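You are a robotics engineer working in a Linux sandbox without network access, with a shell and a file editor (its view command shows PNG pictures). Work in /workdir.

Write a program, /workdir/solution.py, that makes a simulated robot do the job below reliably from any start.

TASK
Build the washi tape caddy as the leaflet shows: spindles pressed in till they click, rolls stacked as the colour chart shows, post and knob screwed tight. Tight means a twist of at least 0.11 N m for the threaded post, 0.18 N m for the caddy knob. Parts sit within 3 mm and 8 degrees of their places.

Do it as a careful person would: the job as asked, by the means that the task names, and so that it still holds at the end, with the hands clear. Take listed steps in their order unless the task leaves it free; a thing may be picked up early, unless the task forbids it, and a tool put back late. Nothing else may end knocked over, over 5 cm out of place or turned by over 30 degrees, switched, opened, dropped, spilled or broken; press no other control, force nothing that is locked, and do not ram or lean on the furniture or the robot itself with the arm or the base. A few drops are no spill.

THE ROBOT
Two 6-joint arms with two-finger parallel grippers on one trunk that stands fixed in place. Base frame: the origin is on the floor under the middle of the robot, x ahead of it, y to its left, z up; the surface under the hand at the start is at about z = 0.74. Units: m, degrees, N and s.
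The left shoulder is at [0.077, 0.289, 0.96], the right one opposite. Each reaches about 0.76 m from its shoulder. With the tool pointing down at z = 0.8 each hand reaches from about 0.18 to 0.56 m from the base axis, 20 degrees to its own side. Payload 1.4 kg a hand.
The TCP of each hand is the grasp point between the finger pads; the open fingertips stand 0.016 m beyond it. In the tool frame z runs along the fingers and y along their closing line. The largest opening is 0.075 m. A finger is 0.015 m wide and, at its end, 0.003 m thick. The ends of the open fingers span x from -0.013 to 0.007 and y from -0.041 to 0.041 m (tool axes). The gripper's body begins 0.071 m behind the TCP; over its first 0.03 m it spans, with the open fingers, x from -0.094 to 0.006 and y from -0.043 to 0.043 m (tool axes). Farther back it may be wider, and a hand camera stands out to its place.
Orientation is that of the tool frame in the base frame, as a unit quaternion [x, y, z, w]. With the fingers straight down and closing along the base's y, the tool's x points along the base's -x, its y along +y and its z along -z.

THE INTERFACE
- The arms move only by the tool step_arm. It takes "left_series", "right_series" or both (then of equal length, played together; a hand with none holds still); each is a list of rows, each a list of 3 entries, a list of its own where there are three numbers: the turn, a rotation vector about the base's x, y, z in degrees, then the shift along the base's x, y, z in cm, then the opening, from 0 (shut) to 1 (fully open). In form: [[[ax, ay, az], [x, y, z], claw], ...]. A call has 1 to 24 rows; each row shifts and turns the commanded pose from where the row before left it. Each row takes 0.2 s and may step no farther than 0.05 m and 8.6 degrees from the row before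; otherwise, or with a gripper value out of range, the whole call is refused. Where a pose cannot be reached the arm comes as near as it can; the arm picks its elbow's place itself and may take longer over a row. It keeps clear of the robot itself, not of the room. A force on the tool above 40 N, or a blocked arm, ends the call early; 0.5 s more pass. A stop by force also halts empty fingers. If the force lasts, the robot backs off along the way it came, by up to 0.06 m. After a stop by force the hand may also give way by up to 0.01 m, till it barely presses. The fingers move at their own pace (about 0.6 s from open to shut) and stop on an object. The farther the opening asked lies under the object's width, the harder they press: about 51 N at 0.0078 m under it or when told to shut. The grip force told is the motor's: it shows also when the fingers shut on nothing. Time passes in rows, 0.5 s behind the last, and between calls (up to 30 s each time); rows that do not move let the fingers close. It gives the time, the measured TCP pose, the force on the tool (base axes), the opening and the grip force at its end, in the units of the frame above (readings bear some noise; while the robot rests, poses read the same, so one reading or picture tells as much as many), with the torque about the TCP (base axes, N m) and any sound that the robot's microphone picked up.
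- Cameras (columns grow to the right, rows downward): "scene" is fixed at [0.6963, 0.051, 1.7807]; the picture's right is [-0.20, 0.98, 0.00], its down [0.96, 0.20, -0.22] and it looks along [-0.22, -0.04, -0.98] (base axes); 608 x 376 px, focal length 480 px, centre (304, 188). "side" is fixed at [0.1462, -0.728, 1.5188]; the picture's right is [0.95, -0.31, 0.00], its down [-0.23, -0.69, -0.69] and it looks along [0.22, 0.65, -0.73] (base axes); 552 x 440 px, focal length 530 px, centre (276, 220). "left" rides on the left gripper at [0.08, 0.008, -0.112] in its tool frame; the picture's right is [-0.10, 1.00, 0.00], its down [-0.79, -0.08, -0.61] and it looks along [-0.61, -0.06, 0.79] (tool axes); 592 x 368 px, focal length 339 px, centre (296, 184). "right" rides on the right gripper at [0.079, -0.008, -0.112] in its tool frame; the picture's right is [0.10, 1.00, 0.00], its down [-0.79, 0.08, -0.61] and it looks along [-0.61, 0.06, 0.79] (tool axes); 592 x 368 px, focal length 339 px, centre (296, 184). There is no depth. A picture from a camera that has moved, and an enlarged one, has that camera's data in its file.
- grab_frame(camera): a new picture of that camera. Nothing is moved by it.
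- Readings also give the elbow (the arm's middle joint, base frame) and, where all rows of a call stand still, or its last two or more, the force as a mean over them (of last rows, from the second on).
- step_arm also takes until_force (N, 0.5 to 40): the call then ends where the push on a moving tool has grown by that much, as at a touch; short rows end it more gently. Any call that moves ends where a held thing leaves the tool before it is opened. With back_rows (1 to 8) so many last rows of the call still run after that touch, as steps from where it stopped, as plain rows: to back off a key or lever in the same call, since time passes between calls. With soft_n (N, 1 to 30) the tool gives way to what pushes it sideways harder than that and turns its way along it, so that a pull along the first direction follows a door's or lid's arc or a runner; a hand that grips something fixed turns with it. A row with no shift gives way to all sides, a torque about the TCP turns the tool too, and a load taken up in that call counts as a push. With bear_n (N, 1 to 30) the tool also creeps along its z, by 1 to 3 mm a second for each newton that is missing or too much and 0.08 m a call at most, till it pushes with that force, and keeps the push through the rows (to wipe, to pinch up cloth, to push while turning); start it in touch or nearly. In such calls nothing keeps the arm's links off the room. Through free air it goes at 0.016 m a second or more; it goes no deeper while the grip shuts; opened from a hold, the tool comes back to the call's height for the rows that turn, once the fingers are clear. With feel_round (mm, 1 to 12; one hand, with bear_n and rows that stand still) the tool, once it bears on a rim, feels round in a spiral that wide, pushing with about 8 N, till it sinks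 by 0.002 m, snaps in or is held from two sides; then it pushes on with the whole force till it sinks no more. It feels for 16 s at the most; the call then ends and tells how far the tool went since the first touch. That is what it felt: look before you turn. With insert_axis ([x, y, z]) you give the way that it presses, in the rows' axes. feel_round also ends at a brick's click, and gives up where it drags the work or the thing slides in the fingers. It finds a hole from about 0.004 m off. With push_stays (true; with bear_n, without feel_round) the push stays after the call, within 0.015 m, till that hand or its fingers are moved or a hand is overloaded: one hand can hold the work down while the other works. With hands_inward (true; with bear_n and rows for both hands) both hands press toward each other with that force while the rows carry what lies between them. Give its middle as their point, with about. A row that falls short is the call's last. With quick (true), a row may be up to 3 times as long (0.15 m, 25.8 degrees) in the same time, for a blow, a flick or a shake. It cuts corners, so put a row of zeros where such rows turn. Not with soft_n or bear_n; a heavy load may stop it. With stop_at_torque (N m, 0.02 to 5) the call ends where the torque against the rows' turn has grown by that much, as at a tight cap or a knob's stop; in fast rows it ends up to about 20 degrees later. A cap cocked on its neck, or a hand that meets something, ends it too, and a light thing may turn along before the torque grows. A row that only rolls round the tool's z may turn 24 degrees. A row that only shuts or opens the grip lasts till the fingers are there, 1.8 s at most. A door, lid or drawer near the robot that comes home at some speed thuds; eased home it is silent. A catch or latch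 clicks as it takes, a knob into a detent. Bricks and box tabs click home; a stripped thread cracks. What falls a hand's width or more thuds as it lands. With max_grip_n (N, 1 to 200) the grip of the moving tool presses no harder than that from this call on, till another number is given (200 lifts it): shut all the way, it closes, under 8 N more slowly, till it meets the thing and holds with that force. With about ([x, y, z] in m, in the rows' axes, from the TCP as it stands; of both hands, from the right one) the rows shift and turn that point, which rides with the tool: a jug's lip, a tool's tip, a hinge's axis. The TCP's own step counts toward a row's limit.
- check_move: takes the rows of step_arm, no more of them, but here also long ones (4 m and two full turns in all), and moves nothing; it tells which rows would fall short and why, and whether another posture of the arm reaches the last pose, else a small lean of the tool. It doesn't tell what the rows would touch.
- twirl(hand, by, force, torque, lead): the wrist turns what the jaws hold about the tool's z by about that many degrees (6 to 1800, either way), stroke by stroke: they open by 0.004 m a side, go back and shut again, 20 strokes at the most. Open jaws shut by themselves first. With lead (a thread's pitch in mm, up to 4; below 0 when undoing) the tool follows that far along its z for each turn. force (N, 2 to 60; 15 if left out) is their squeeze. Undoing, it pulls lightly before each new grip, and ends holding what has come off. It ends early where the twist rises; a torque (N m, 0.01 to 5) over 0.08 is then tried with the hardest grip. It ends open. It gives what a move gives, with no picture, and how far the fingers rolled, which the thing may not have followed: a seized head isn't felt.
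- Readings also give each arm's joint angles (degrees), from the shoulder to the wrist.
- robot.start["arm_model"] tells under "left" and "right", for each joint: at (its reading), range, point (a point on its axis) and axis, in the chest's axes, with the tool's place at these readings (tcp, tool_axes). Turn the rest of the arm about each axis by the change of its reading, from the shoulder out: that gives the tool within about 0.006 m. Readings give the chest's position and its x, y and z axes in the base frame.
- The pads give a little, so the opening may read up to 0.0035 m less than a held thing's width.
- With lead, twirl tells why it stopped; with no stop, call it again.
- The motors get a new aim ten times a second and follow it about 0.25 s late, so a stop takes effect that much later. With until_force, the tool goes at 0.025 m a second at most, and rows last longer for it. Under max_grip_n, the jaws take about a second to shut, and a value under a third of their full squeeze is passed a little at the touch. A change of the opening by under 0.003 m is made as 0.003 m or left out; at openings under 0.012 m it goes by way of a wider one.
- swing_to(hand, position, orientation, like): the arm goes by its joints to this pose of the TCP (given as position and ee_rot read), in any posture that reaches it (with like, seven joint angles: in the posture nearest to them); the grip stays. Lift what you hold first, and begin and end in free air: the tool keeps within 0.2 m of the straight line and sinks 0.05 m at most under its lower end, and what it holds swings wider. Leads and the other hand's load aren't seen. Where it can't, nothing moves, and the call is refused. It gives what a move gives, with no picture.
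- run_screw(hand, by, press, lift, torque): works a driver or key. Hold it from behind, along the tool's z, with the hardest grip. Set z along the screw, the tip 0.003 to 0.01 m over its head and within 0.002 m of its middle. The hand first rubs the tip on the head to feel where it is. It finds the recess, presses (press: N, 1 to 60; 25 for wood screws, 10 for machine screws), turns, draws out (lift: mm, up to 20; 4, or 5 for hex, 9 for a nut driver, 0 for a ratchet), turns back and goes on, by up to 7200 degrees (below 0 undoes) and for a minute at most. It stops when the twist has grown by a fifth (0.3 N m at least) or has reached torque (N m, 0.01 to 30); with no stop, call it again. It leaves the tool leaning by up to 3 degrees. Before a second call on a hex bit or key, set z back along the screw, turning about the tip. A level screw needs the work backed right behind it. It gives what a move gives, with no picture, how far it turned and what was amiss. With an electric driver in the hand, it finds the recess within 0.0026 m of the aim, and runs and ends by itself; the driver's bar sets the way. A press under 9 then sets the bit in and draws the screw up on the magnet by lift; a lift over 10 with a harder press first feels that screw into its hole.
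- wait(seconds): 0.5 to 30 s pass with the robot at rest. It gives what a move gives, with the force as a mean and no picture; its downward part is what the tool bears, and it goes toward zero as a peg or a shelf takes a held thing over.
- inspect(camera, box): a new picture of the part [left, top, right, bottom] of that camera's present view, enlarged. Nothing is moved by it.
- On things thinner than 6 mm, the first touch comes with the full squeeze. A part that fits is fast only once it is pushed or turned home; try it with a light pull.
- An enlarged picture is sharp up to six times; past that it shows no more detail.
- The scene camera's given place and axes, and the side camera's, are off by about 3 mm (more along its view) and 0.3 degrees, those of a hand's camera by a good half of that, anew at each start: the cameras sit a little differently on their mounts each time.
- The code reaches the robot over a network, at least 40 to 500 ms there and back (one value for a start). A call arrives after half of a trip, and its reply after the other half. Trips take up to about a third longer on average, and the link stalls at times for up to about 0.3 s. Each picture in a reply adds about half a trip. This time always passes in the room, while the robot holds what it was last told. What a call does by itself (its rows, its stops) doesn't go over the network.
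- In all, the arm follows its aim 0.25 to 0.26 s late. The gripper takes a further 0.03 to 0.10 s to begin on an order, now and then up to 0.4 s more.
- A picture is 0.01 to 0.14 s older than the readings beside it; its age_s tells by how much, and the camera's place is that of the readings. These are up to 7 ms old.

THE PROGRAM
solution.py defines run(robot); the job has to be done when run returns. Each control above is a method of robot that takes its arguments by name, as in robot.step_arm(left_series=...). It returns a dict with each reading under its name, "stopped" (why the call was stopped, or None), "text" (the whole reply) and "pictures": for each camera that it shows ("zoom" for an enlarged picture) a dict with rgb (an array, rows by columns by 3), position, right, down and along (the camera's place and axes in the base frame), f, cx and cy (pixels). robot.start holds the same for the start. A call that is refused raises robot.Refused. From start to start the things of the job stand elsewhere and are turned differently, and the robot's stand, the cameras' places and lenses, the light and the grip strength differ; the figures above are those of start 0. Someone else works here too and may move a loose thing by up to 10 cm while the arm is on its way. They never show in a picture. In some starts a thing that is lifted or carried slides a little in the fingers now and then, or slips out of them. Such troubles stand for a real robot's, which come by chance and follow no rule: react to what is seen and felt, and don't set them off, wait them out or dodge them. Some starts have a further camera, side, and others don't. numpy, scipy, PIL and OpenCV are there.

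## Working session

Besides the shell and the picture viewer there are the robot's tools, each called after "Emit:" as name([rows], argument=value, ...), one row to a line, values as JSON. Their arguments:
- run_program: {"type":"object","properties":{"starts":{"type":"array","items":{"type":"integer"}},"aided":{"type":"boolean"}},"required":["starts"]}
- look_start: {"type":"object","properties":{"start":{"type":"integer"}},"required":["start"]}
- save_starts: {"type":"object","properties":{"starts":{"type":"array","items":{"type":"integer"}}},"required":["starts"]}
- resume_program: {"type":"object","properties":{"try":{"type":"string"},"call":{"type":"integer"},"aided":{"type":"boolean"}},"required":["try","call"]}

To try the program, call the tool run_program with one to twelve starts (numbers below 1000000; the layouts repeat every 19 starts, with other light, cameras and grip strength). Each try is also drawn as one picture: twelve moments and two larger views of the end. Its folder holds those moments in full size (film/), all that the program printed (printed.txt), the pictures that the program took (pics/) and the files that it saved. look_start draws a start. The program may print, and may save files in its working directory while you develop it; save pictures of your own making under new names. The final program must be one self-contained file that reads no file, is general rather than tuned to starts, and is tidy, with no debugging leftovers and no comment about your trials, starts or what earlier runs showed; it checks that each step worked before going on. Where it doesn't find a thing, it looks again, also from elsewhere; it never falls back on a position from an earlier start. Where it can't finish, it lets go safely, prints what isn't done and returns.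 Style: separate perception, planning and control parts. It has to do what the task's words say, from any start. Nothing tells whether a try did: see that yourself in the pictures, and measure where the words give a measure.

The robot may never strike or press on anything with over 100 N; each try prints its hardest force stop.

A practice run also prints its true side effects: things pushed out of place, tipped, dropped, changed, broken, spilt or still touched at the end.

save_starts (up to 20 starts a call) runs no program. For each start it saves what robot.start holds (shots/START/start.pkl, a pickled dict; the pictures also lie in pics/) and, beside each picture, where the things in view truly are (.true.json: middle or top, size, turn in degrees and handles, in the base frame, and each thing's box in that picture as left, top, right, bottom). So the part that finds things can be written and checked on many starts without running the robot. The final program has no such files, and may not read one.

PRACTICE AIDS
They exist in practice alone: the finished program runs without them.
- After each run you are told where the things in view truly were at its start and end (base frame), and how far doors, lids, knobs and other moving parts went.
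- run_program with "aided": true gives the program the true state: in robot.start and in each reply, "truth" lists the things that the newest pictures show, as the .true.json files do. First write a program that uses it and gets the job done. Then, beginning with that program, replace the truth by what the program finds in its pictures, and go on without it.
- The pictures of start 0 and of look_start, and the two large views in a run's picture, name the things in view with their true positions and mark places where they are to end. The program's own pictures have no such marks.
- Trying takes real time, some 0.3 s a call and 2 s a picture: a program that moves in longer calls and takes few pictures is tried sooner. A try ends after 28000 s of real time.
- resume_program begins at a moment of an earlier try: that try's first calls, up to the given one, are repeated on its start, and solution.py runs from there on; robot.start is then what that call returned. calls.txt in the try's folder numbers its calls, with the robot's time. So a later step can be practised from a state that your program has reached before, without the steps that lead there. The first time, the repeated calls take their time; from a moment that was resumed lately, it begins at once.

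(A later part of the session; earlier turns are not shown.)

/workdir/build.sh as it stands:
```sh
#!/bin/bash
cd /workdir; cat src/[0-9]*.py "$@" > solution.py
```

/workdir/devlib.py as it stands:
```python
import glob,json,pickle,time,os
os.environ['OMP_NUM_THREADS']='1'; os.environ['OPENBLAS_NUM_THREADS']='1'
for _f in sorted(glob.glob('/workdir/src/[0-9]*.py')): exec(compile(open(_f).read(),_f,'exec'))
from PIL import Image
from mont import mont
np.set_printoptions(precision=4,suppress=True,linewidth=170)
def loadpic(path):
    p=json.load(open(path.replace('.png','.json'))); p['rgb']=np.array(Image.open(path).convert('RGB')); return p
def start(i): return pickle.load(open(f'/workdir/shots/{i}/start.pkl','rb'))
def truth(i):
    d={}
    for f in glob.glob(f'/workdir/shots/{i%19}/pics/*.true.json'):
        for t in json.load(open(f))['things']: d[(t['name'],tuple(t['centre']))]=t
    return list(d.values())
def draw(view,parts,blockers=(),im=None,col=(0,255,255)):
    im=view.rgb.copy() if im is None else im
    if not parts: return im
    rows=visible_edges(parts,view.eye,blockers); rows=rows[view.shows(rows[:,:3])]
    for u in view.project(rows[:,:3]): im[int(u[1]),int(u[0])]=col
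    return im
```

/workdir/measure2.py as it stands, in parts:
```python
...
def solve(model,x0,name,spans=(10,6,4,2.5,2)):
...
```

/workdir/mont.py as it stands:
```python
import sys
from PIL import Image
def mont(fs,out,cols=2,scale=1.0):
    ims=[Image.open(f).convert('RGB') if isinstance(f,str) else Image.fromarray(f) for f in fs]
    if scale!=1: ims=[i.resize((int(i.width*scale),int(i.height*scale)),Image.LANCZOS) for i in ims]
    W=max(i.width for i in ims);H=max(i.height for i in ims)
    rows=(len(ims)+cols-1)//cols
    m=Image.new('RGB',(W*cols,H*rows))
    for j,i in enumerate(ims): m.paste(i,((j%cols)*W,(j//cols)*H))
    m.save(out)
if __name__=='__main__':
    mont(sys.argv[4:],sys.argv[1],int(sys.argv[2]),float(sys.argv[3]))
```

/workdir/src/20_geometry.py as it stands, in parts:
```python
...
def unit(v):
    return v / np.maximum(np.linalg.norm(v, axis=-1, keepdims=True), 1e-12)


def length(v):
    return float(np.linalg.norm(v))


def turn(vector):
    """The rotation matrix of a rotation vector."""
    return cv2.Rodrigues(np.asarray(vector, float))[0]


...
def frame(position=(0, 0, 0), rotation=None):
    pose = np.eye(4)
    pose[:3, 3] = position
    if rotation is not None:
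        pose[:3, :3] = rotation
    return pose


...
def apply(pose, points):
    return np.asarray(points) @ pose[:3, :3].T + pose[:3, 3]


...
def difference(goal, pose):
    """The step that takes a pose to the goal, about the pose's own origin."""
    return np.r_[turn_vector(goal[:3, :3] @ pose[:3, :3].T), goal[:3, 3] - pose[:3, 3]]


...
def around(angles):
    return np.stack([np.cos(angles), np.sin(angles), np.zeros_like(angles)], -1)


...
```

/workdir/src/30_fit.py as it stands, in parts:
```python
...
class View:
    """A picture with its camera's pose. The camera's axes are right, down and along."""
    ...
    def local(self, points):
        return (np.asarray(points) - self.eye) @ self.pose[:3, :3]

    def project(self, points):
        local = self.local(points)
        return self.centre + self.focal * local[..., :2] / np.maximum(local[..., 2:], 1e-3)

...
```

```bash
cd /workdir && cat > src/25_linkage.py <<'E'
def tool_turn(yaw, lean):
    """The tool's rotation with its fingers leaning from straight down towards the bearing yaw."""
    return turn(Z * yaw) @ turn(Y * (np.pi - lean))


class Linkage:
    """One arm. Its joints are yaw, shoulder, elbow, wrist pitch, wrist side and roll."""

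    SHOULDER_OUT, UPPER_ARM, FOREARM, WRIST, HAND, SIDESTEP = 0.02, 0.264, 0.2522, 0.074, 0.166, 0.044
    CRANK = 13.75 * DEG
    LOWEST = np.array([-140, -60, 36, -88, -88, -118]) * DEG
    HIGHEST = np.array([140, 115, 175, 88, 88, 118]) * DEG

    def __init__(self, origin):
        self.origin = np.asarray(origin, float)

    def joints(self, poses):
        """The joint angles for tool poses; NaN where the arm is too short."""
        x, z = poses[..., :3, 0], poses[..., :3, 2]
        wrist = poses[..., :3, 3] - self.HAND * z - self.SIDESTEP * x - self.origin
        yaw = np.arctan2(wrist[..., 1], wrist[..., 0])
        outward = around(yaw)
        side = np.arcsin(np.clip((z * np.cross(Z, outward)).sum(-1), -1, 1))
        pitch = np.arctan2((z * outward).sum(-1), z[..., 2]) % (2 * np.pi)
        out = (wrist * outward).sum(-1) - self.SHOULDER_OUT - self.WRIST * np.sin(pitch)
        up = wrist[..., 2] - self.WRIST * np.cos(pitch)
        a, b = self.UPPER_ARM, self.FOREARM
        cosine = (out ** 2 + up ** 2 - a * a - b * b) / (2 * a * b)
        bend = np.arccos(np.where(abs(cosine) <= 1, cosine, np.nan))
        shoulder = np.arctan2(out, up) - np.arctan2(b * np.sin(bend), a + b * np.cos(bend))
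        elbow = bend + self.CRANK
        unrolled = np.cos(pitch)[..., None] * outward - np.sin(pitch)[..., None] * Z
        roll = np.arctan2((x * np.cross(z, unrolled)).sum(-1), (x * unrolled).sum(-1))
        return np.stack([yaw, shoulder, elbow, pitch - shoulder - elbow, side, roll], -1)

    def bones(self, joints):
        """The places of the shoulder, the elbow and the two wrist joints."""
        yaw, shoulder, elbow, pitch = np.moveaxis(joints, -1, 0)[:4]
        outward = around(yaw)
        points = [self.origin + self.SHOULDER_OUT * outward]
        for size, slope in ((self.UPPER_ARM, shoulder), (self.FOREARM, shoulder + elbow - self.CRANK),
                            (self.WRIST, shoulder + elbow + pitch)):
            points.append(points[-1] + size * (np.sin(slope)[..., None] * outward + np.cos(slope)[..., None] * Z))
        return np.stack(points, -2)

    def tool(self, joints):
        """The tool poses at joint angles."""
        outward = around(joints[..., 0])
        pitch, side, roll = joints[..., 1:4].sum(-1, keepdims=True), joints[..., 4:5], joints[..., 5:6]
        z = np.cos(side) * (np.sin(pitch) * outward + np.cos(pitch) * Z) + np.sin(side) * np.cross(Z, outward)
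        unrolled = np.cos(pitch) * outward - np.sin(pitch) * Z
        x = np.cos(roll) * unrolled + np.sin(roll) * np.cross(z, unrolled)
        poses = np.zeros(joints.shape[:-1] + (4, 4))
        position = self.bones(joints)[..., 3, :] + self.HAND * z + self.SIDESTEP * x
        poses[..., :3, :] = np.stack([x, np.cross(z, x), z, position], -1)
        poses[..., 3, 3] = 1
        return poses

    def slack(self, joints):
        """How far the joint nearest to a limit is from it; below zero past it or out of reach."""
        return np.nan_to_num(np.minimum(joints - self.LOWEST, self.HIGHEST - joints).min(-1), nan=-1.0)


E
cat > x_collect.py <<'E'
import pickle
def read_pose(r,h): return frame(r[h+'_position'],Rotation.from_quat(r[h+'_ee_rot']).as_matrix())
class A:
    def __init__(s,robot,h):
        s.robot,s.h,s.r,s.claw=robot,h,robot.start,1.0
        s.L=Linkage([.06,.3 if h=='left' else -.3,.96])
    def go(s,goal,floor=.93):
        p=read_pose(s.r,s.h); a,b=s.L.joints(p),s.L.joints(goal)
        t=np.linspace(0,1,200)[:,None]; P=s.L.tool(a+t*(b-a)); z=P[:,2,3]
        low=min(floor,z[0],z[-1]); P[:,2,3]=np.maximum(z,low)
        rows=[]; last=p
        for k,q in enumerate(P):
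            d=difference(q,last)
            if k==199 or length(d[:3])>6*DEG or length(d[3:])>.035:
                rows.append([list(d[:3]/DEG),list(d[3:]*100),s.claw]); last=q
        rows+=[[[0,0,0],[0,0,0],s.claw]]*2
        for i in range(0,len(rows),24):
            s.r=s.robot.step_arm(**{s.h+'_series':rows[i:i+24]})
            if s.r['stopped']: print('STOP',s.h,s.r['stopped'],s.r[s.h+'_position'],s.r[s.h+'_joint angles']); break
def run(robot):
    T={t['name']:t for t in robot.start['truth']}
    base=np.array(T['threaded post']['centre'])+[-.07,.135,0]; base[2]=.76
    arms={h:A(robot,h) for h in HANDS}; park={h:frame([.15,.55*g,1.0],tool_turn(70*g*DEG,0)) for h,g in zip(HANDS,(1,-1))}
    for h in HANDS: arms[h].go(park[h])
    v=View(robot.start['pictures']['scene'])
    pts=np.array([(x,y,.75) for x in np.linspace(.15,.8,8) for y in np.linspace(-.52,.52,10)])
    uv=np.clip(v.project(pts),0,v.size); k=int(np.clip(np.ceil(v.local(base)[2]/v.focal/.9e-3),1,6))
    size=v.size/k; lo,hi=uv.min(0),uv.max(0); n=np.minimum(np.ceil((hi-lo)/size),k).astype(int)
    o=np.clip(np.round(((lo+hi)/2-n*size/2)*k)/k,0,v.size-n*size); tiles={}
    for i in range(n[0]):
        for j in range(n[1]):
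            c=o+size*[i,j]; tiles[i,j]=robot.inspect(camera='scene',box=[*c,*np.minimum(c+size,v.size)])['pictures']['zoom']
    print('tiles',k,n)
    rng=np.random.default_rng(1); log=[]
    for h,g in zip(HANDS,(1,-1)):
        a=arms[h]; C=[]
        while len(C)<300:
            R=tool_turn(rng.uniform(-150,150)*DEG,rng.uniform(-35,50)*DEG); p=np.array([rng.uniform(.25,base[0]+.04),g*rng.uniform(-.15,.42),rng.uniform(.91,.97)])
            P=frame(p,R); q=a.L.joints(P)
            if a.L.slack(q)<10*DEG: continue
            eye=apply(P,[.08,0,-.112]); d=R@[-.4,0,.92]
            if d[2]>-.3 or eye[0]>base[0]+.1: continue
            hit=eye+d*(.75-eye[2])/d[2]-base
            if -.2<hit[0]<.1 and abs(hit[1])<.3: C.append((P,q))
        Q=np.array([q for P,q in C])/[1,.7,.7,.7,.8,1.4]; pick=[int(np.argmin(np.linalg.norm(Q-Q.mean(0),axis=1)))]
        while len(pick)<11: pick.append(int(np.argmax(np.linalg.norm(Q[:,None]-Q[pick],axis=2).min(1))))
        for m,i in enumerate(pick):
            a.claw=[1,1,1,1,1,1,.7,.45,.2,1,1][m]
            a.go(C[i][0]); log.append((h,a.r,robot.grab_frame(camera=h)['pictures'][h]))
        a.go(park[h])
    pickle.dump((robot.start,tiles,log),open('log.pkl','wb'))
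E
./build.sh x_collect.py && python3 - <<'E'
from devlib import *
st,log=pickle.load(open(f'runs/005_start0/log.pkl','rb'))
for h,r,pic,p,R in log[::6]:
    L=Linkage([.06,.3 if h=='left' else -.3,.96]); P=frame(r[h+'_position'],Rotation.from_quat(r[h+'_ee_rot']).as_matrix())
    q=L.joints(P); print(q/DEG,r[h+'_joint angles'],abs(L.tool(q)-P).max(),L.bones(q)[1]-r[h+'_elbow'])
E
df -h /workdir | tail -1
```

```text
[ 10.8881  14.1725 119.6896  12.031   19.3043 -12.9784] [10.8, 14.2, 0.0, 119.7, 12.0, 70.6, -12.9] 2.220446049250313e-16 [ 0.0001 -0.0001  0.0001]
[ 27.5838  23.1713  72.5263  77.8625   5.4287 -56.0935] [27.6, 23.2, 0.0, 72.4, 78.0, 84.6, -56.1] 1.6653345369377348e-16 [-0.0002  0.0004 -0.0003]
[20.4714 36.0823 64.6465 76.1928  6.456  54.5382] [20.5, 36.1, 0.0, 64.5, 76.3, 83.5, 54.5] 1.1102230246251565e-16 [-0.0009  0.0004  0.0005]
[ 35.492   39.3681  58.2126  73.1187  -4.6884 -64.9101] [35.5, 39.3, 0.0, 58.3, 73.1, 94.6, -65.0] 4.440892098500626e-16 [ 0.0007 -0.0002 -0.    ]
[-38.2085  54.4955  34.9568  75.7298  -6.4693  19.6207] [38.2, 54.6, 0.0, 34.8, 75.9, 83.5, -19.6] 2.220446049250313e-16 [-0.0004 -0.0001  0.0002]
[-43.7587  70.0047  26.9673  70.5555   9.9775 -16.8673] [43.8, 69.9, 0.0, 27.2, 70.5, 100.0, 16.9] 3.3306690738754696e-16 [ 0.0005 -0.0002 -0.0006]
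[-66.1048  45.0506  66.7183  60.1443  35.4711 -93.0202] [66.1, 45.0, 0.0, 66.7, 60.1, 125.5, 93.0] 3.3306690738754696e-16 [-0.0003 -0.0002 -0.0005]
[-50.2818   0.8232 119.466   29.0617  10.9067 -38.6885] [50.3, 0.7, 0.0, 119.6, 29.0, 101.0, 38.7] 1.1102230246251565e-16 [ 0.0001 -0.0001 -0.    ]
/dev/vda        252G  1.7G   80G   3% /
```

Emit:
run_program(starts=[0,1,2,3,4,5,6,7,8,9], aided=true)

```text
start 0: the program ran to its end; ended at 129 s after 63 calls; force stops 0; side effects: none; picture: runs/008_start0/film.png
truly, at the start (base frame, m): black washi roll middle [0.438, 0.281, 0.756], turned 133.0 degrees; brown washi roll middle [0.303, -0.131, 0.747], turned -73.0 degrees; grey washi roll middle [0.496, -0.311, 0.756], turned -29.0 degrees; white washi roll middle [0.477, -0.446, 0.752], turned 140.0 degrees; red washi roll middle [0.293, 0.229, 0.747], turned -82.0 degrees; orange washi roll middle [0.419, 0.069, 0.756], turned -58.0 degrees; yellow washi roll middle [0.564, 0.243, 0.756], turned -114.0 degrees; pink washi roll middle [0.549, -0.189, 0.756], turned 125.0 degrees; purple washi roll middle [0.395, -0.348, 0.756], turned -98.0 degrees; blue washi roll middle [0.391, -0.416, 0.756], turned 116.0 degrees; teal washi roll middle [0.304, -0.038, 0.747], turned -8.0 degrees; green washi roll middle [0.295, 0.15, 0.747], turned 109.0 degrees; three-armed plate middle [0.589, -0.32, 0.761], turned -90.0 degrees; threaded post middle [0.61, -0.205, 0.79], turned 90.0 degrees; spindle middle [0.506, 0.318, 0.751], turned 95.0 degrees; spindle middle [0.492, 0.038, 0.761], turned -104.0 degrees
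truly, at the end (base frame, m): black washi roll middle [0.438, 0.281, 0.756], turned 133.0 degrees; brown washi roll middle [0.303, -0.131, 0.747], turned -73.0 degrees; grey washi roll middle [0.496, -0.311, 0.756], turned -29.0 degrees; white washi roll middle [0.477, -0.446, 0.752], turned 140.0 degrees; red washi roll middle [0.293, 0.229, 0.747], turned -82.0 degrees; orange washi roll middle [0.419, 0.069, 0.756], turned -58.0 degrees; yellow washi roll middle [0.564, 0.243, 0.756], turned -114.0 degrees; pink washi roll middle [0.549, -0.189, 0.756], turned 125.0 degrees; purple washi roll middle [0.395, -0.348, 0.756], turned -98.0 degrees; blue washi roll middle [0.391, -0.416, 0.756], turned 116.0 degrees; teal washi roll middle [0.304, -0.038, 0.747], turned -8.0 degrees; green washi roll middle [0.295, 0.15, 0.747], turned 109.0 degrees; three-armed plate middle [0.589, -0.32, 0.761], turned -90.0 degrees; threaded post middle [0.61, -0.205, 0.79], turned 90.0 degrees; spindle middle [0.506, 0.318, 0.751], turned 95.0 degrees; spindle middle [0.492, 0.038, 0.761], turned -104.0 degrees
tiles 3 [3 3]

start 1: the program ran to its end; ended at 139 s after 63 calls; force stops 0; side effects: none; picture: runs/008_start1/film.png
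truly, at the start (base frame, m): black washi roll middle [0.415, 0.384, 0.756], turned -114.0 degrees; brown washi roll middle [0.247, -0.1, 0.747], turned 161.0 degrees; grey washi roll middle [0.429, -0.189, 0.756], turned -3.0 degrees; white washi roll middle [0.396, -0.31, 0.756], turned -56.0 degrees; red washi roll middle [0.459, 0.148, 0.756], turned -107.0 degrees; orange washi roll middle [0.38, 0.257, 0.756], turned -53.0 degrees; yellow washi roll middle [0.326, 0.321, 0.756], turned 99.0 degrees; pink washi roll middle [0.253, -0.201, 0.747], turned -5.0 degrees; purple washi roll middle [0.373, -0.104, 0.756], turned -96.0 degrees; blue washi roll middle [0.242, -0.29, 0.747], turned 40.0 degrees; teal washi roll middle [0.493, 0.264, 0.756], turned 128.0 degrees; green washi roll middle [0.313, 0.16, 0.756], turned -137.0 degrees; three-armed plate middle [0.539, -0.22, 0.761], turned -90.0 degrees; threaded post middle [0.56, -0.105, 0.79], turned 90.0 degrees; spindle middle [0.495, 0.316, 0.76], turned -87.0 degrees; spindle middle [0.315, 0.248, 0.76], turned -60.0 degrees
truly, at the end (base frame, m): black washi roll middle [0.415, 0.384, 0.756], turned -114.0 degrees; brown washi roll middle [0.247, -0.1, 0.747], turned 161.0 degrees; grey washi roll middle [0.429, -0.189, 0.756], turned -3.0 degrees; white washi roll middle [0.396, -0.31, 0.756], turned -56.0 degrees; red washi roll middle [0.459, 0.148, 0.756], turned -107.0 degrees; orange washi roll middle [0.38, 0.257, 0.756], turned -53.0 degrees; yellow washi roll middle [0.326, 0.321, 0.756], turned 99.0 degrees; pink washi roll middle [0.253, -0.201, 0.747], turned -5.0 degrees; purple washi roll middle [0.373, -0.104, 0.756], turned -96.0 degrees; blue washi roll middle [0.242, -0.29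, 0.747], turned 40.0 degrees; teal washi roll middle [0.493, 0.264, 0.756], turned 128.0 degrees; green washi roll middle [0.313, 0.16, 0.756], turned -137.0 degrees; three-armed plate middle [0.539, -0.22, 0.761], turned -90.0 degrees; threaded post middle [0.56, -0.105, 0.79], turned 90.0 degrees; spindle middle [0.495, 0.316, 0.76], turned -87.0 degrees; spindle middle [0.315, 0.248, 0.76], turned -60.0 degrees
tiles 3 [3 3]

start 2: the program ran to its end; ended at 139 s after 60 calls; force stops 0; side effects: none; picture: runs/008_start2/film.png
truly, at the start (base frame, m): black washi roll middle [0.625, 0.343, 0.747], turned 148.0 degrees; brown washi roll middle [0.519, -0.207, 0.756], turned 114.0 degrees; grey washi roll middle [0.533, -0.289, 0.756], turned -27.0 degrees; white washi roll middle [0.572, -0.382, 0.756], turned 54.0 degrees; red washi roll middle [0.388, 0.286, 0.747], turned -56.0 degrees; orange washi roll middle [0.44, 0.173, 0.753], turned 159.0 degrees; yellow washi roll middle [0.477, 0.301, 0.753], turned 76.0 degrees; pink washi roll middle [0.441, -0.185, 0.754], turned -129.0 degrees; purple washi roll middle [0.396, -0.301, 0.747], turned 157.0 degrees; blue washi roll middle [0.407, -0.394, 0.747], turned -111.0 degrees; teal washi roll middle [0.394, -0.039, 0.747], turned -156.0 degrees; green washi roll middle [0.659, 0.058, 0.756], turned 98.0 degrees; three-armed plate middle [0.689, -0.32, 0.761], turned -90.0 degrees; threaded post middle [0.71, -0.205, 0.79], turned 90.0 degrees; spindle middle [0.481, 0.229, 0.76], turned 120.0 degrees; spindle middle [0.498, 0.15, 0.76], turned -38.0 degrees
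truly, at the end (base frame, m): black washi roll middle [0.625, 0.343, 0.747], turned 148.0 degrees; brown washi roll middle [0.519, -0.207, 0.756], turned 114.0 degrees; grey washi roll middle [0.533, -0.289, 0.756], turned -27.0 degrees; white washi roll middle [0.572, -0.382, 0.756], turned 54.0 degrees; red washi roll middle [0.388, 0.286, 0.747], turned -56.0 degrees; orange washi roll middle [0.44, 0.173, 0.753], turned 159.0 degrees; yellow washi roll middle [0.477, 0.301, 0.753], turned 76.0 degrees; pink washi roll middle [0.441, -0.185, 0.754], turned -129.0 degrees; purple washi roll middle [0.396, -0.301, 0.747], turned 157.0 degrees; blue washi roll middle [0.407, -0.394, 0.747], turned -111.0 degrees; teal washi roll middle [0.394, -0.039, 0.747], turned -156.0 degrees; green washi roll middle [0.659, 0.058, 0.756], turned 98.0 degrees; three-armed plate middle [0.689, -0.32, 0.761], turned -90.0 degrees; threaded post middle [0.71, -0.205, 0.79], turned 90.0 degrees; spindle middle [0.481, 0.229, 0.76], turned 120.0 degrees; spindle middle [0.498, 0.15, 0.76], turned -38.0 degrees
tiles 4 [2 4]

start 3: the program ran to its end; ended at 132 s after 66 calls; force stops 0; side effects: none; picture: runs/008_start3/film.png
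truly, at the start (base frame, m): black washi roll middle [0.411, 0.182, 0.756], turned 148.0 degrees; brown washi roll middle [0.44, 0.074, 0.756], turned 99.0 degrees; grey washi roll middle [0.306, -0.442, 0.747], turned -55.0 degrees; white washi roll middle [0.5, -0.441, 0.753], turned -166.0 degrees; red washi roll middle [0.339, 0.068, 0.753], turned 77.0 degrees; orange washi roll middle [0.338, 0.139, 0.753], turned 171.0 degrees; yellow washi roll middle [0.538, 0.225, 0.756], turned 179.0 degrees; pink washi roll middle [0.29, -0.271, 0.747], turned 89.0 degrees; purple washi roll middle [0.29, -0.169, 0.747], turned 57.0 degrees; blue washi roll middle [0.289, -0.051, 0.747], turned 59.0 degrees; teal washi roll middle [0.553, 0.088, 0.756], turned -85.0 degrees; green washi roll middle [0.291, 0.226, 0.747], turned 87.0 degrees; three-armed plate middle [0.589, -0.32, 0.761], turned -90.0 degrees; threaded post middle [0.61, -0.205, 0.79], turned 90.0 degrees; spindle middle [0.444, 0.273, 0.76], turned -6.0 degrees; spindle middle [0.501, 0.128, 0.76], turned -115.0 degrees
truly, at the end (base frame, m): black washi roll middle [0.411, 0.182, 0.756], turned 148.0 degrees; brown washi roll middle [0.44, 0.074, 0.756], turned 99.0 degrees; grey washi roll middle [0.306, -0.442, 0.747], turned -55.0 degrees; white washi roll middle [0.5, -0.441, 0.753], turned -166.0 degrees; red washi roll middle [0.339, 0.068, 0.753], turned 77.0 degrees; orange washi roll middle [0.338, 0.139, 0.753], turned 171.0 degrees; yellow washi roll middle [0.538, 0.225, 0.756], turned 179.0 degrees; pink washi roll middle [0.29, -0.271, 0.747], turned 89.0 degrees; purple washi roll middle [0.29, -0.169, 0.747], turned 57.0 degrees; blue washi roll middle [0.289, -0.051, 0.747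], turned 59.0 degrees; teal washi roll middle [0.553, 0.088, 0.756], turned -85.0 degrees; green washi roll middle [0.291, 0.226, 0.747], turned 87.0 degrees; three-armed plate middle [0.589, -0.32, 0.761], turned -90.0 degrees; threaded post middle [0.61, -0.205, 0.79], turned 90.0 degrees; spindle middle [0.444, 0.273, 0.76], turned -6.0 degrees; spindle middle [0.501, 0.128, 0.76], turned -115.0 degrees
tiles 4 [3 4]

start 4: the program ran to its end; ended at 134 s after 66 calls; force stops 0; side effects: none; picture: runs/008_start4/film.png
truly, at the start (base frame, m): black washi roll middle [0.45, 0.403, 0.753], turned 90.0 degrees; brown washi roll middle [0.415, -0.105, 0.756], turned 137.0 degrees; grey washi roll middle [0.252, -0.282, 0.747], turned 82.0 degrees; white washi roll middle [0.473, -0.312, 0.756], turned -11.0 degrees; red washi roll middle [0.234, 0.323, 0.747], turned 111.0 degrees; orange washi roll middle [0.404, 0.261, 0.756], turned 108.0 degrees; yellow washi roll middle [0.312, 0.399, 0.754], turned -125.0 degrees; pink washi roll middle [0.339, -0.233, 0.756], turned 44.0 degrees; purple washi roll middle [0.338, -0.157, 0.756], turned -109.0 degrees; blue washi roll middle [0.255, -0.075, 0.747], turned 154.0 degrees; teal washi roll middle [0.238, 0.195, 0.747], turned -125.0 degrees; green washi roll middle [0.235, 0.115, 0.747], turned 168.0 degrees; three-armed plate middle [0.539, -0.22, 0.761], turned -90.0 degrees; threaded post middle [0.56, -0.105, 0.79], turned 90.0 degrees; spindle middle [0.515, 0.353, 0.76], turned 19.0 degrees; spindle middle [0.395, 0.177, 0.76], turned -84.0 degrees
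truly, at the end (base frame, m): black washi roll middle [0.45, 0.403, 0.753], turned 90.0 degrees; brown washi roll middle [0.415, -0.105, 0.756], turned 137.0 degrees; grey washi roll middle [0.252, -0.282, 0.747], turned 82.0 degrees; white washi roll middle [0.473, -0.312, 0.756], turned -11.0 degrees; red washi roll middle [0.234, 0.323, 0.747], turned 111.0 degrees; orange washi roll middle [0.404, 0.261, 0.756], turned 108.0 degrees; yellow washi roll middle [0.312, 0.399, 0.754], turned -125.0 degrees; pink washi roll middle [0.339, -0.233, 0.756], turned 44.0 degrees; purple washi roll middle [0.338, -0.157, 0.756], turned -109.0 degrees; blue washi roll middle [0.255, -0.075, 0.747], turned 154.0 degrees; teal washi roll middle [0.238, 0.195, 0.747], turned -125.0 degrees; green washi roll middle [0.235, 0.115, 0.747], turned 168.0 degrees; three-armed plate middle [0.539, -0.22, 0.761], turned -90.0 degrees; threaded post middle [0.56, -0.105, 0.79], turned 90.0 degrees; spindle middle [0.515, 0.353, 0.76], turned 19.0 degrees; spindle middle [0.395, 0.177, 0.76], turned -84.0 degrees
tiles 4 [3 4]

start 5: the program ran to its end; ended at 132 s after 64 calls; force stops 0; side effects: none; picture: runs/008_start5/film.png
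truly, at the start (base frame, m): black washi roll middle [0.35, 0.481, 0.747], turned -33.0 degrees; brown washi roll middle [0.431, 0.207, 0.756], turned 177.0 degrees; grey washi roll middle [0.281, -0.278, 0.756], turned 110.0 degrees; white washi roll middle [0.371, -0.233, 0.756], turned 132.0 degrees; red washi roll middle [0.21, 0.222, 0.747], turned -177.0 degrees; orange washi roll middle [0.186, 0.335, 0.747], turned 177.0 degrees; yellow washi roll middle [0.432, 0.391, 0.756], turned 93.0 degrees; pink washi roll middle [0.339, -0.047, 0.756], turned 131.0 degrees; purple washi roll middle [0.193, 0.141, 0.747], turned -158.0 degrees; blue washi roll middle [0.19, -0.158, 0.747], turned 61.0 degrees; teal washi roll middle [0.351, 0.217, 0.756], turned 82.0 degrees; green washi roll middle [0.287, 0.3, 0.756], turned -80.0 degrees; three-armed plate middle [0.489, -0.17, 0.761], turned -90.0 degrees; threaded post middle [0.51, -0.055, 0.79], turned 90.0 degrees; spindle middle [0.502, 0.394, 0.76], turned 10.0 degrees; spindle middle [0.51, 0.285, 0.793], turned 90.0 degrees
truly, at the end (base frame, m): black washi roll middle [0.35, 0.481, 0.747], turned -33.0 degrees; brown washi roll middle [0.431, 0.207, 0.756], turned 177.0 degrees; grey washi roll middle [0.281, -0.278, 0.756], turned 110.0 degrees; white washi roll middle [0.371, -0.233, 0.756], turned 132.0 degrees; red washi roll middle [0.21, 0.222, 0.747], turned -177.0 degrees; orange washi roll middle [0.186, 0.335, 0.747], turned 177.0 degrees; yellow washi roll middle [0.432, 0.391, 0.756], turned 93.0 degrees; pink washi roll middle [0.339, -0.047, 0.756], turned 131.0 degrees; purple washi roll middle [0.193, 0.141, 0.747], turned -158.0 degrees; blue washi roll middle [0.19, -0.158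, 0.747], turned 61.0 degrees; teal washi roll middle [0.351, 0.217, 0.756], turned 82.0 degrees; green washi roll middle [0.287, 0.3, 0.756], turned -80.0 degrees; three-armed plate middle [0.489, -0.17, 0.761], turned -90.0 degrees; threaded post middle [0.51, -0.055, 0.79], turned 90.0 degrees; spindle middle [0.502, 0.394, 0.76], turned 10.0 degrees; spindle middle [0.51, 0.285, 0.793], turned 90.0 degrees
tiles 3 [3 3]

start 6: the program ran to its end; ended at 141 s after 66 calls; force stops 0; side effects: none; picture: runs/008_start6/film.png
truly, at the start (base frame, m): black washi roll middle [0.615, 0.277, 0.756], turned -50.0 degrees; brown washi roll middle [0.305, -0.25, 0.747], turned 29.0 degrees; grey washi roll middle [0.456, -0.218, 0.756], turned 7.0 degrees; white washi roll middle [0.498, -0.39, 0.756], turned -157.0 degrees; red washi roll middle [0.409, 0.064, 0.756], turned 9.0 degrees; orange washi roll middle [0.293, 0.05, 0.747], turned 66.0 degrees; yellow washi roll middle [0.535, 0.211, 0.756], turned 130.0 degrees; pink washi roll middle [0.356, -0.184, 0.756], turned 90.0 degrees; purple washi roll middle [0.442, -0.278, 0.756], turned 83.0 degrees; blue washi roll middle [0.388, -0.4, 0.756], turned 77.0 degrees; teal washi roll middle [0.312, 0.165, 0.747], turned 84.0 degrees; green washi roll middle [0.514, 0.042, 0.756], turned 154.0 degrees; three-armed plate middle [0.589, -0.32, 0.761], turned -90.0 degrees; threaded post middle [0.61, -0.205, 0.79], turned 90.0 degrees; spindle middle [0.502, 0.274, 0.76], turned -158.0 degrees; spindle middle [0.571, 0.111, 0.76], turned 2.0 degrees
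truly, at the end (base frame, m): black washi roll middle [0.615, 0.277, 0.756], turned -50.0 degrees; brown washi roll middle [0.305, -0.25, 0.747], turned 29.0 degrees; grey washi roll middle [0.456, -0.218, 0.756], turned 7.0 degrees; white washi roll middle [0.498, -0.39, 0.756], turned -157.0 degrees; red washi roll middle [0.409, 0.064, 0.756], turned 9.0 degrees; orange washi roll middle [0.293, 0.05, 0.747], turned 66.0 degrees; yellow washi roll middle [0.535, 0.211, 0.756], turned 130.0 degrees; pink washi roll middle [0.356, -0.184, 0.756], turned 90.0 degrees; purple washi roll middle [0.442, -0.278, 0.756], turned 83.0 degrees; blue washi roll middle [0.388, -0.4, 0.756], turned 77.0 degrees; teal washi roll middle [0.312, 0.165, 0.747], turned 84.0 degrees; green washi roll middle [0.514, 0.042, 0.756], turned 154.0 degrees; three-armed plate middle [0.589, -0.32, 0.761], turned -90.0 degrees; threaded post middle [0.61, -0.205, 0.79], turned 90.0 degrees; spindle middle [0.502, 0.274, 0.76], turned -158.0 degrees; spindle middle [0.571, 0.111, 0.76], turned 2.0 degrees
tiles 4 [3 4]

start 7: the program ran to its end; ended at 127 s after 63 calls; force stops 0; side effects: none; picture: runs/008_start7/film.png
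truly, at the start (base frame, m): black washi roll middle [0.551, 0.43, 0.756], turned -37.0 degrees; brown washi roll middle [0.338, -0.266, 0.753], turned -9.0 degrees; grey washi roll middle [0.292, -0.203, 0.747], turned 107.0 degrees; white washi roll middle [0.468, -0.269, 0.756], turned 101.0 degrees; red washi roll middle [0.532, 0.324, 0.756], turned 170.0 degrees; orange washi roll middle [0.298, 0.034, 0.747], turned -67.0 degrees; yellow washi roll middle [0.391, 0.408, 0.756], turned 174.0 degrees; pink washi roll middle [0.46, -0.048, 0.756], turned 119.0 degrees; purple washi roll middle [0.46, -0.172, 0.756], turned -89.0 degrees; blue washi roll middle [0.38, -0.169, 0.756], turned -8.0 degrees; teal washi roll middle [0.297, 0.146, 0.747], turned -132.0 degrees; green washi roll middle [0.301, 0.374, 0.747], turned 19.0 degrees; three-armed plate middle [0.589, -0.17, 0.761], turned -90.0 degrees; threaded post middle [0.61, -0.055, 0.79], turned 90.0 degrees; spindle middle [0.617, 0.42, 0.76], turned -136.0 degrees; spindle middle [0.309, 0.279, 0.751], turned -33.0 degrees
truly, at the end (base frame, m): black washi roll middle [0.551, 0.43, 0.756], turned -37.0 degrees; brown washi roll middle [0.338, -0.266, 0.753], turned -9.0 degrees; grey washi roll middle [0.292, -0.203, 0.747], turned 107.0 degrees; white washi roll middle [0.468, -0.269, 0.756], turned 101.0 degrees; red washi roll middle [0.532, 0.324, 0.756], turned 170.0 degrees; orange washi roll middle [0.298, 0.034, 0.747], turned -67.0 degrees; yellow washi roll middle [0.391, 0.408, 0.756], turned 174.0 degrees; pink washi roll middle [0.46, -0.048, 0.756], turned 119.0 degrees; purple washi roll middle [0.46, -0.172, 0.756], turned -89.0 degrees; blue washi roll middle [0.38, -0.169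, 0.756], turned -8.0 degrees; teal washi roll middle [0.297, 0.146, 0.747], turned -132.0 degrees; green washi roll middle [0.301, 0.374, 0.747], turned 19.0 degrees; three-armed plate middle [0.589, -0.17, 0.761], turned -90.0 degrees; threaded post middle [0.61, -0.055, 0.79], turned 90.0 degrees; spindle middle [0.617, 0.42, 0.76], turned -136.0 degrees; spindle middle [0.309, 0.279, 0.751], turned -33.0 degrees
tiles 3 [3 3]

start 8: the program ran to its end; ended at 137 s after 65 calls; force stops 0; side effects: none; picture: runs/008_start8/film.png
truly, at the start (base frame, m): black washi roll middle [0.665, 0.294, 0.755], turned -124.0 degrees; brown washi roll middle [0.535, -0.198, 0.756], turned 149.0 degrees; grey washi roll middle [0.358, -0.277, 0.747], turned 175.0 degrees; white washi roll middle [0.484, -0.427, 0.756], turned -7.0 degrees; red washi roll middle [0.587, 0.064, 0.756], turned -165.0 degrees; orange washi roll middle [0.363, -0.035, 0.747], turned 7.0 degrees; yellow washi roll middle [0.488, 0.282, 0.756], turned -24.0 degrees; pink washi roll middle [0.362, -0.124, 0.747], turned 134.0 degrees; purple washi roll middle [0.467, -0.222, 0.756], turned -159.0 degrees; blue washi roll middle [0.386, -0.35, 0.753], turned -99.0 degrees; teal washi roll middle [0.507, 0.049, 0.756], turned 149.0 degrees; green washi roll middle [0.344, 0.042, 0.747], turned -49.0 degrees; three-armed plate middle [0.639, -0.32, 0.761], turned -90.0 degrees; threaded post middle [0.66, -0.205, 0.79], turned 90.0 degrees; spindle middle [0.547, 0.223, 0.76], turned -2.0 degrees; spindle middle [0.571, 0.16, 0.76], turned -133.0 degrees
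truly, at the end (base frame, m): black washi roll middle [0.665, 0.294, 0.755], turned -124.0 degrees; brown washi roll middle [0.535, -0.198, 0.756], turned 149.0 degrees; grey washi roll middle [0.358, -0.277, 0.747], turned 175.0 degrees; white washi roll middle [0.484, -0.427, 0.756], turned -7.0 degrees; red washi roll middle [0.587, 0.064, 0.756], turned -165.0 degrees; orange washi roll middle [0.363, -0.035, 0.747], turned 7.0 degrees; yellow washi roll middle [0.488, 0.282, 0.756], turned -24.0 degrees; pink washi roll middle [0.362, -0.124, 0.747], turned 134.0 degrees; purple washi roll middle [0.467, -0.222, 0.756], turned -159.0 degrees; blue washi roll middle [0.386, -0.35, 0.753], turned -99.0 degrees; teal washi roll middle [0.507, 0.049, 0.756], turned 149.0 degrees; green washi roll middle [0.344, 0.042, 0.747], turned -49.0 degrees; three-armed plate middle [0.639, -0.32, 0.761], turned -90.0 degrees; threaded post middle [0.66, -0.205, 0.79], turned 90.0 degrees; spindle middle [0.547, 0.223, 0.76], turned -2.0 degrees; spindle middle [0.571, 0.16, 0.76], turned -133.0 degrees
tiles 3 [3 3]

start 9: the program ran to its end; ended at 139 s after 62 calls; force stops 0; side effects: none; picture: runs/008_start9/film.png
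truly, at the start (base frame, m): black washi roll middle [0.511, 0.31, 0.756], turned -40.0 degrees; brown washi roll middle [0.201, 0.092, 0.747], turned 104.0 degrees; grey washi roll middle [0.214, -0.074, 0.747], turned 79.0 degrees; white washi roll middle [0.323, -0.378, 0.756], turned -101.0 degrees; red washi roll middle [0.231, 0.308, 0.752], turned -88.0 degrees; orange washi roll middle [0.295, 0.188, 0.756], turned -35.0 degrees; yellow washi roll middle [0.431, 0.244, 0.756], turned -50.0 degrees; pink washi roll middle [0.191, -0.267, 0.747], turned 139.0 degrees; purple washi roll middle [0.336, -0.261, 0.756], turned 152.0 degrees; blue washi roll middle [0.18, -0.175, 0.747], turned -8.0 degrees; teal washi roll middle [0.327, 0.091, 0.756], turned -54.0 degrees; green washi roll middle [0.423, 0.139, 0.756], turned -163.0 degrees; three-armed plate middle [0.489, -0.27, 0.761], turned -90.0 degrees; threaded post middle [0.51, -0.155, 0.79], turned 90.0 degrees; spindle middle [0.436, 0.419, 0.752], turned 93.0 degrees; spindle middle [0.234, 0.198, 0.757], turned 142.0 degrees
truly, at the end (base frame, m): black washi roll middle [0.511, 0.31, 0.756], turned -40.0 degrees; brown washi roll middle [0.201, 0.092, 0.747], turned 104.0 degrees; grey washi roll middle [0.214, -0.074, 0.747], turned 79.0 degrees; white washi roll middle [0.323, -0.378, 0.756], turned -101.0 degrees; red washi roll middle [0.231, 0.308, 0.752], turned -88.0 degrees; orange washi roll middle [0.295, 0.188, 0.756], turned -35.0 degrees; yellow washi roll middle [0.431, 0.244, 0.756], turned -50.0 degrees; pink washi roll middle [0.191, -0.267, 0.747], turned 139.0 degrees; purple washi roll middle [0.336, -0.261, 0.756], turned 152.0 degrees; blue washi roll middle [0.18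, -0.175, 0.747], turned -8.0 degrees; teal washi roll middle [0.327, 0.091, 0.756], turned -54.0 degrees; green washi roll middle [0.423, 0.139, 0.756], turned -163.0 degrees; three-armed plate middle [0.489, -0.27, 0.761], turned -90.0 degrees; threaded post middle [0.51, -0.155, 0.79], turned 90.0 degrees; spindle middle [0.436, 0.419, 0.752], turned 93.0 degrees; spindle middle [0.234, 0.198, 0.757], turned 142.0 degrees
tiles 3 [3 3]
```

```bash
cd /workdir && cat >> devlib.py <<'E'
def read_pose(r,h): return frame(r[h+'_position'],Rotation.from_quat(r[h+'_ee_rot']).as_matrix())
def stitched(tiles):
    T=list(tiles.values()); c=np.array([[t['cx'],t['cy']] for t in T]); top=c.max(0); off=np.round(top-c).astype(int)
    H,W=T[0]['rgb'].shape[:2]; im=np.zeros((off[:,1].max()+H,off[:,0].max()+W,3),np.uint8)
    for t,(u,v) in zip(T,off): im[v:v+t['rgb'].shape[0],u:u+t['rgb'].shape[1]]=t['rgb']
    return View(dict(T[0],rgb=im,cx=top[0],cy=top[1]))
def collected(i):
    st,tiles,log=pickle.load(open(f'/workdir/runs/008_start{i}/log.pkl','rb')); return st,stitched(tiles),log
E
python3 - <<'E'
from devlib import *
for i in (0,2):
    st,tiles,log=pickle.load(open(f'/workdir/runs/008_start{i}/log.pkl','rb'))
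    for k,t in list(tiles.items())[:5]: print(k,t['f'],t['cx'],t['cy'],t['rgb'].shape,t['position'],t['right'])
    print(st['pictures']['scene']['f'])
mont([collected(i)[1].rgb for i in (5,9)],'tmp/m.png',1,0.8)
E
```

```text
(0, 0) 1441.3 911.9 563.9 (376, 608, 3) [0.6963 0.051  1.7807] [-0.2015  0.9795  0.    ]
(0, 1) 1440.8 911.5 188.0 (376, 608, 3) [0.6963 0.051  1.7807] [-0.2015  0.9795  0.    ]
(0, 2) 1441.3 911.9 -187.9 (376, 608, 3) [0.6963 0.051  1.7807] [-0.2015  0.9795  0.    ]
(1, 0) 1441.9 304.0 564.2 (376, 608, 3) [0.6963 0.051  1.7807] [-0.2015  0.9795  0.    ]
(1, 1) 1440.8 304.0 188.0 (376, 608, 3) [0.6963 0.051  1.7807] [-0.2015  0.9795  0.    ]
480.5
(0, 0) 1308.3 684.0 752.0 (376, 608, 3) [0.3816 0.1367 1.8674] [-0.9441 -0.3297  0.    ]
(0, 1) 1308.3 684.0 376.0 (376, 608, 3) [0.3816 0.1367 1.8674] [-0.9441 -0.3297  0.    ]
(0, 2) 1308.3 684.0 0.0 (376, 608, 3) [0.3816 0.1367 1.8674] [-0.9441 -0.3297  0.    ]
(0, 3) 1308.3 684.0 -376.0 (376, 608, 3) [0.3816 0.1367 1.8674] [-0.9441 -0.3297  0.    ]
(1, 0) 1308.3 76.0 752.0 (376, 608, 3) [0.3816 0.1367 1.8674] [-0.9441 -0.3297  0.    ]
327.1
```

View /workdir/tmp/m.png

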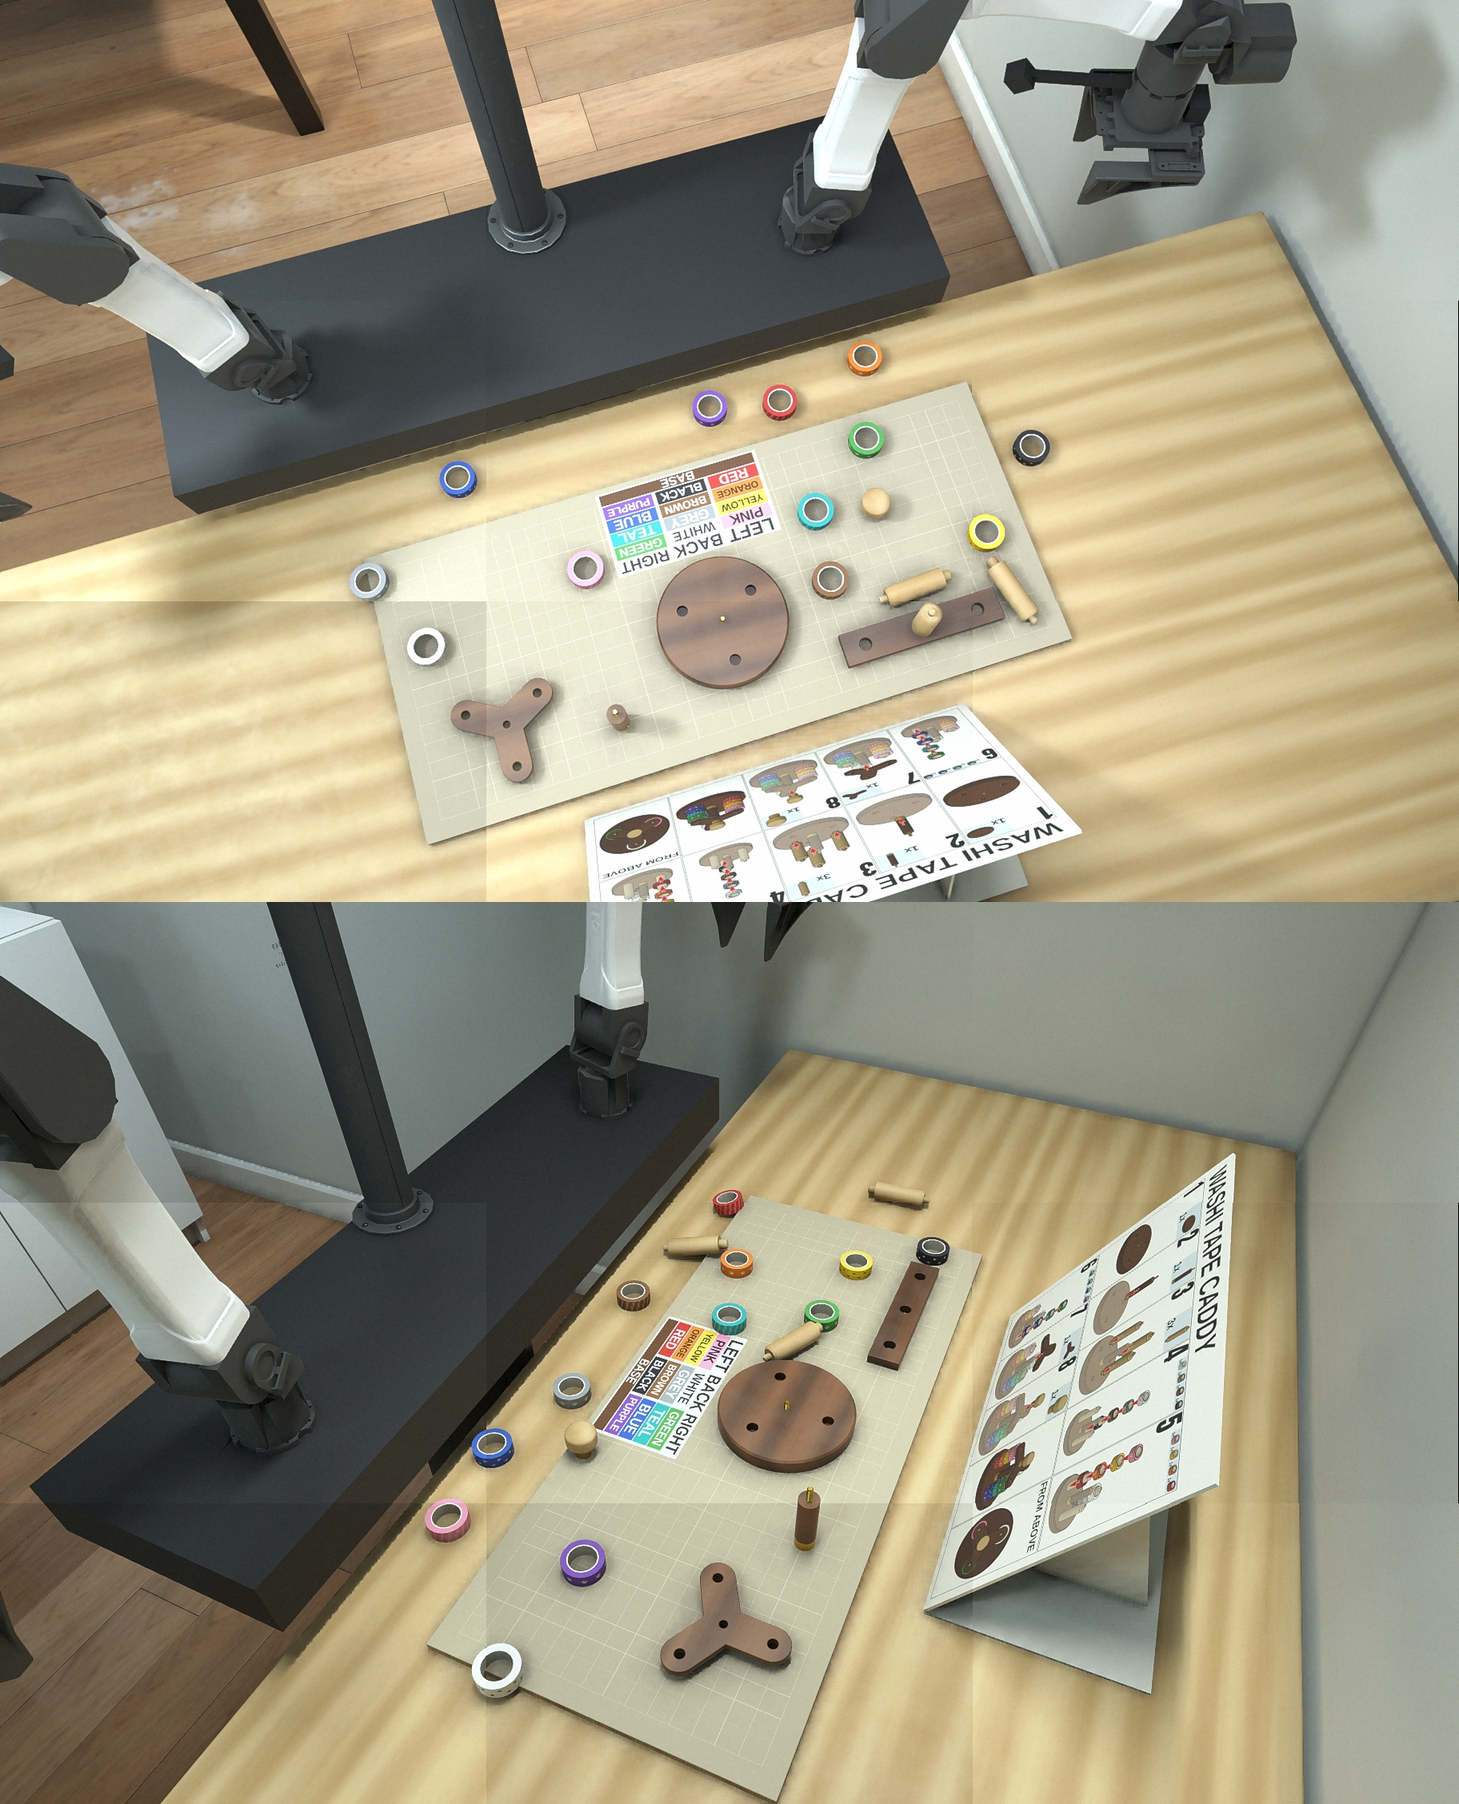

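```bash
cd /workdir && cat > tmp/bench.py <<'E'
from devlib import *
# triangulate bench corners from two mosaics
a=collected(5)[1]; b=collected(9)[1]
def ray(v,uv): 
    uv=np.array(uv)/.8; return v.eye,unit(v.pose[:3,:3]@np.r_[(uv-v.centre)/v.focal,1])
def tri(*rs):
    A=sum(np.eye(3)-np.outer(d,d) for o,d in rs); B=sum((np.eye(3)-np.outer(d,d))@o for o,d in rs); p=np.linalg.solve(A,B)
    return p,[round(length(np.cross(p-o,d)),4) for o,d in rs]
print('front right top',tri(ray(a,(175,497)),ray(b,(258,1590-902))))
print('front left top',tri(ray(a,(949,278)),ray(b,(718,1078-902))))
print('front right bottom',tri(ray(a,(194,514)),ray(b,(280,1628-902))))
print('back right top',tri(ray(a,(147,310)),ray(b,(32,1487-902))))
for v,uv in ((a,(1263,213)),(b,(790,1051-902)),(b,(1297,1152-902))):
    o,d=ray(v,uv); print('table corner',o+d*(.74-o[2])/d[2])
v=b
for uv in ((925,1612),(1013,1312),(1152,1693)):
    o,d=ray(v,(uv[0],uv[1]-902)); print('leaflet foot',o+d*(.74-o[2])/d[2])
for uv in ((1218,1485),(1235,1155)):
    o,d=ray(v,(uv[0],uv[1]-902)); print([ (o+d*(z-o[2])/d[2]).round(3) for z in (.95,1.0)])
print([t['centre'] for t in truth(9) if 'post' in t['name']])
E
PYTHONPATH=. python3 tmp/bench.py
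```

```text
Traceback (most recent call last):
  File "/workdir/tmp/bench.py", line 1, in <module>
    from devlib import *
  File "/workdir/devlib.py", line 3, in <module>
    for _f in sorted(glob.glob('/workdir/src/[0-9]*.py')): exec(compile(open(_f).read(),_f,'exec'))
                                                           ~~~~^^^^^^^^^^^^^^^^^^^^^^^^^^^^^^^^^^^^
  File "/workdir/src/10_head.py", line 10, in <module>
    import cv2
ModuleNotFoundError: No module named 'cv2'
```

```bash
cd /workdir && echo $PYTHONPATH; python3 - < tmp/bench.py
```

```text
front right top (array([ 0.17  , -0.4329,  0.8705]), [0.0011, 0.0011])
front left top (array([0.1659, 0.4262, 0.8648]), [0.0005, 0.0005])
front right bottom (array([ 0.1711, -0.435 ,  0.8185]), [0.0003, 0.0003])
back right top (array([-0.0574, -0.432 ,  0.8748]), [0.0041, 0.0041])
table corner [0.1402 0.8773 0.74  ]
table corner [0.1454 0.7775 0.74  ]
table corner [0.9406 0.7734 0.74  ]
leaflet foot [ 0.6299 -0.1742  0.74  ]
leaflet foot [0.6252 0.2561 0.74  ]
leaflet foot [ 0.8217 -0.1728  0.74  ]
[array([ 0.797, -0.124,  0.95 ]), array([ 0.782, -0.172,  1.   ])]
[array([0.794, 0.341, 0.95 ]), array([0.779, 0.248, 1.   ])]
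[[0.51, -0.155, 0.79]]
```

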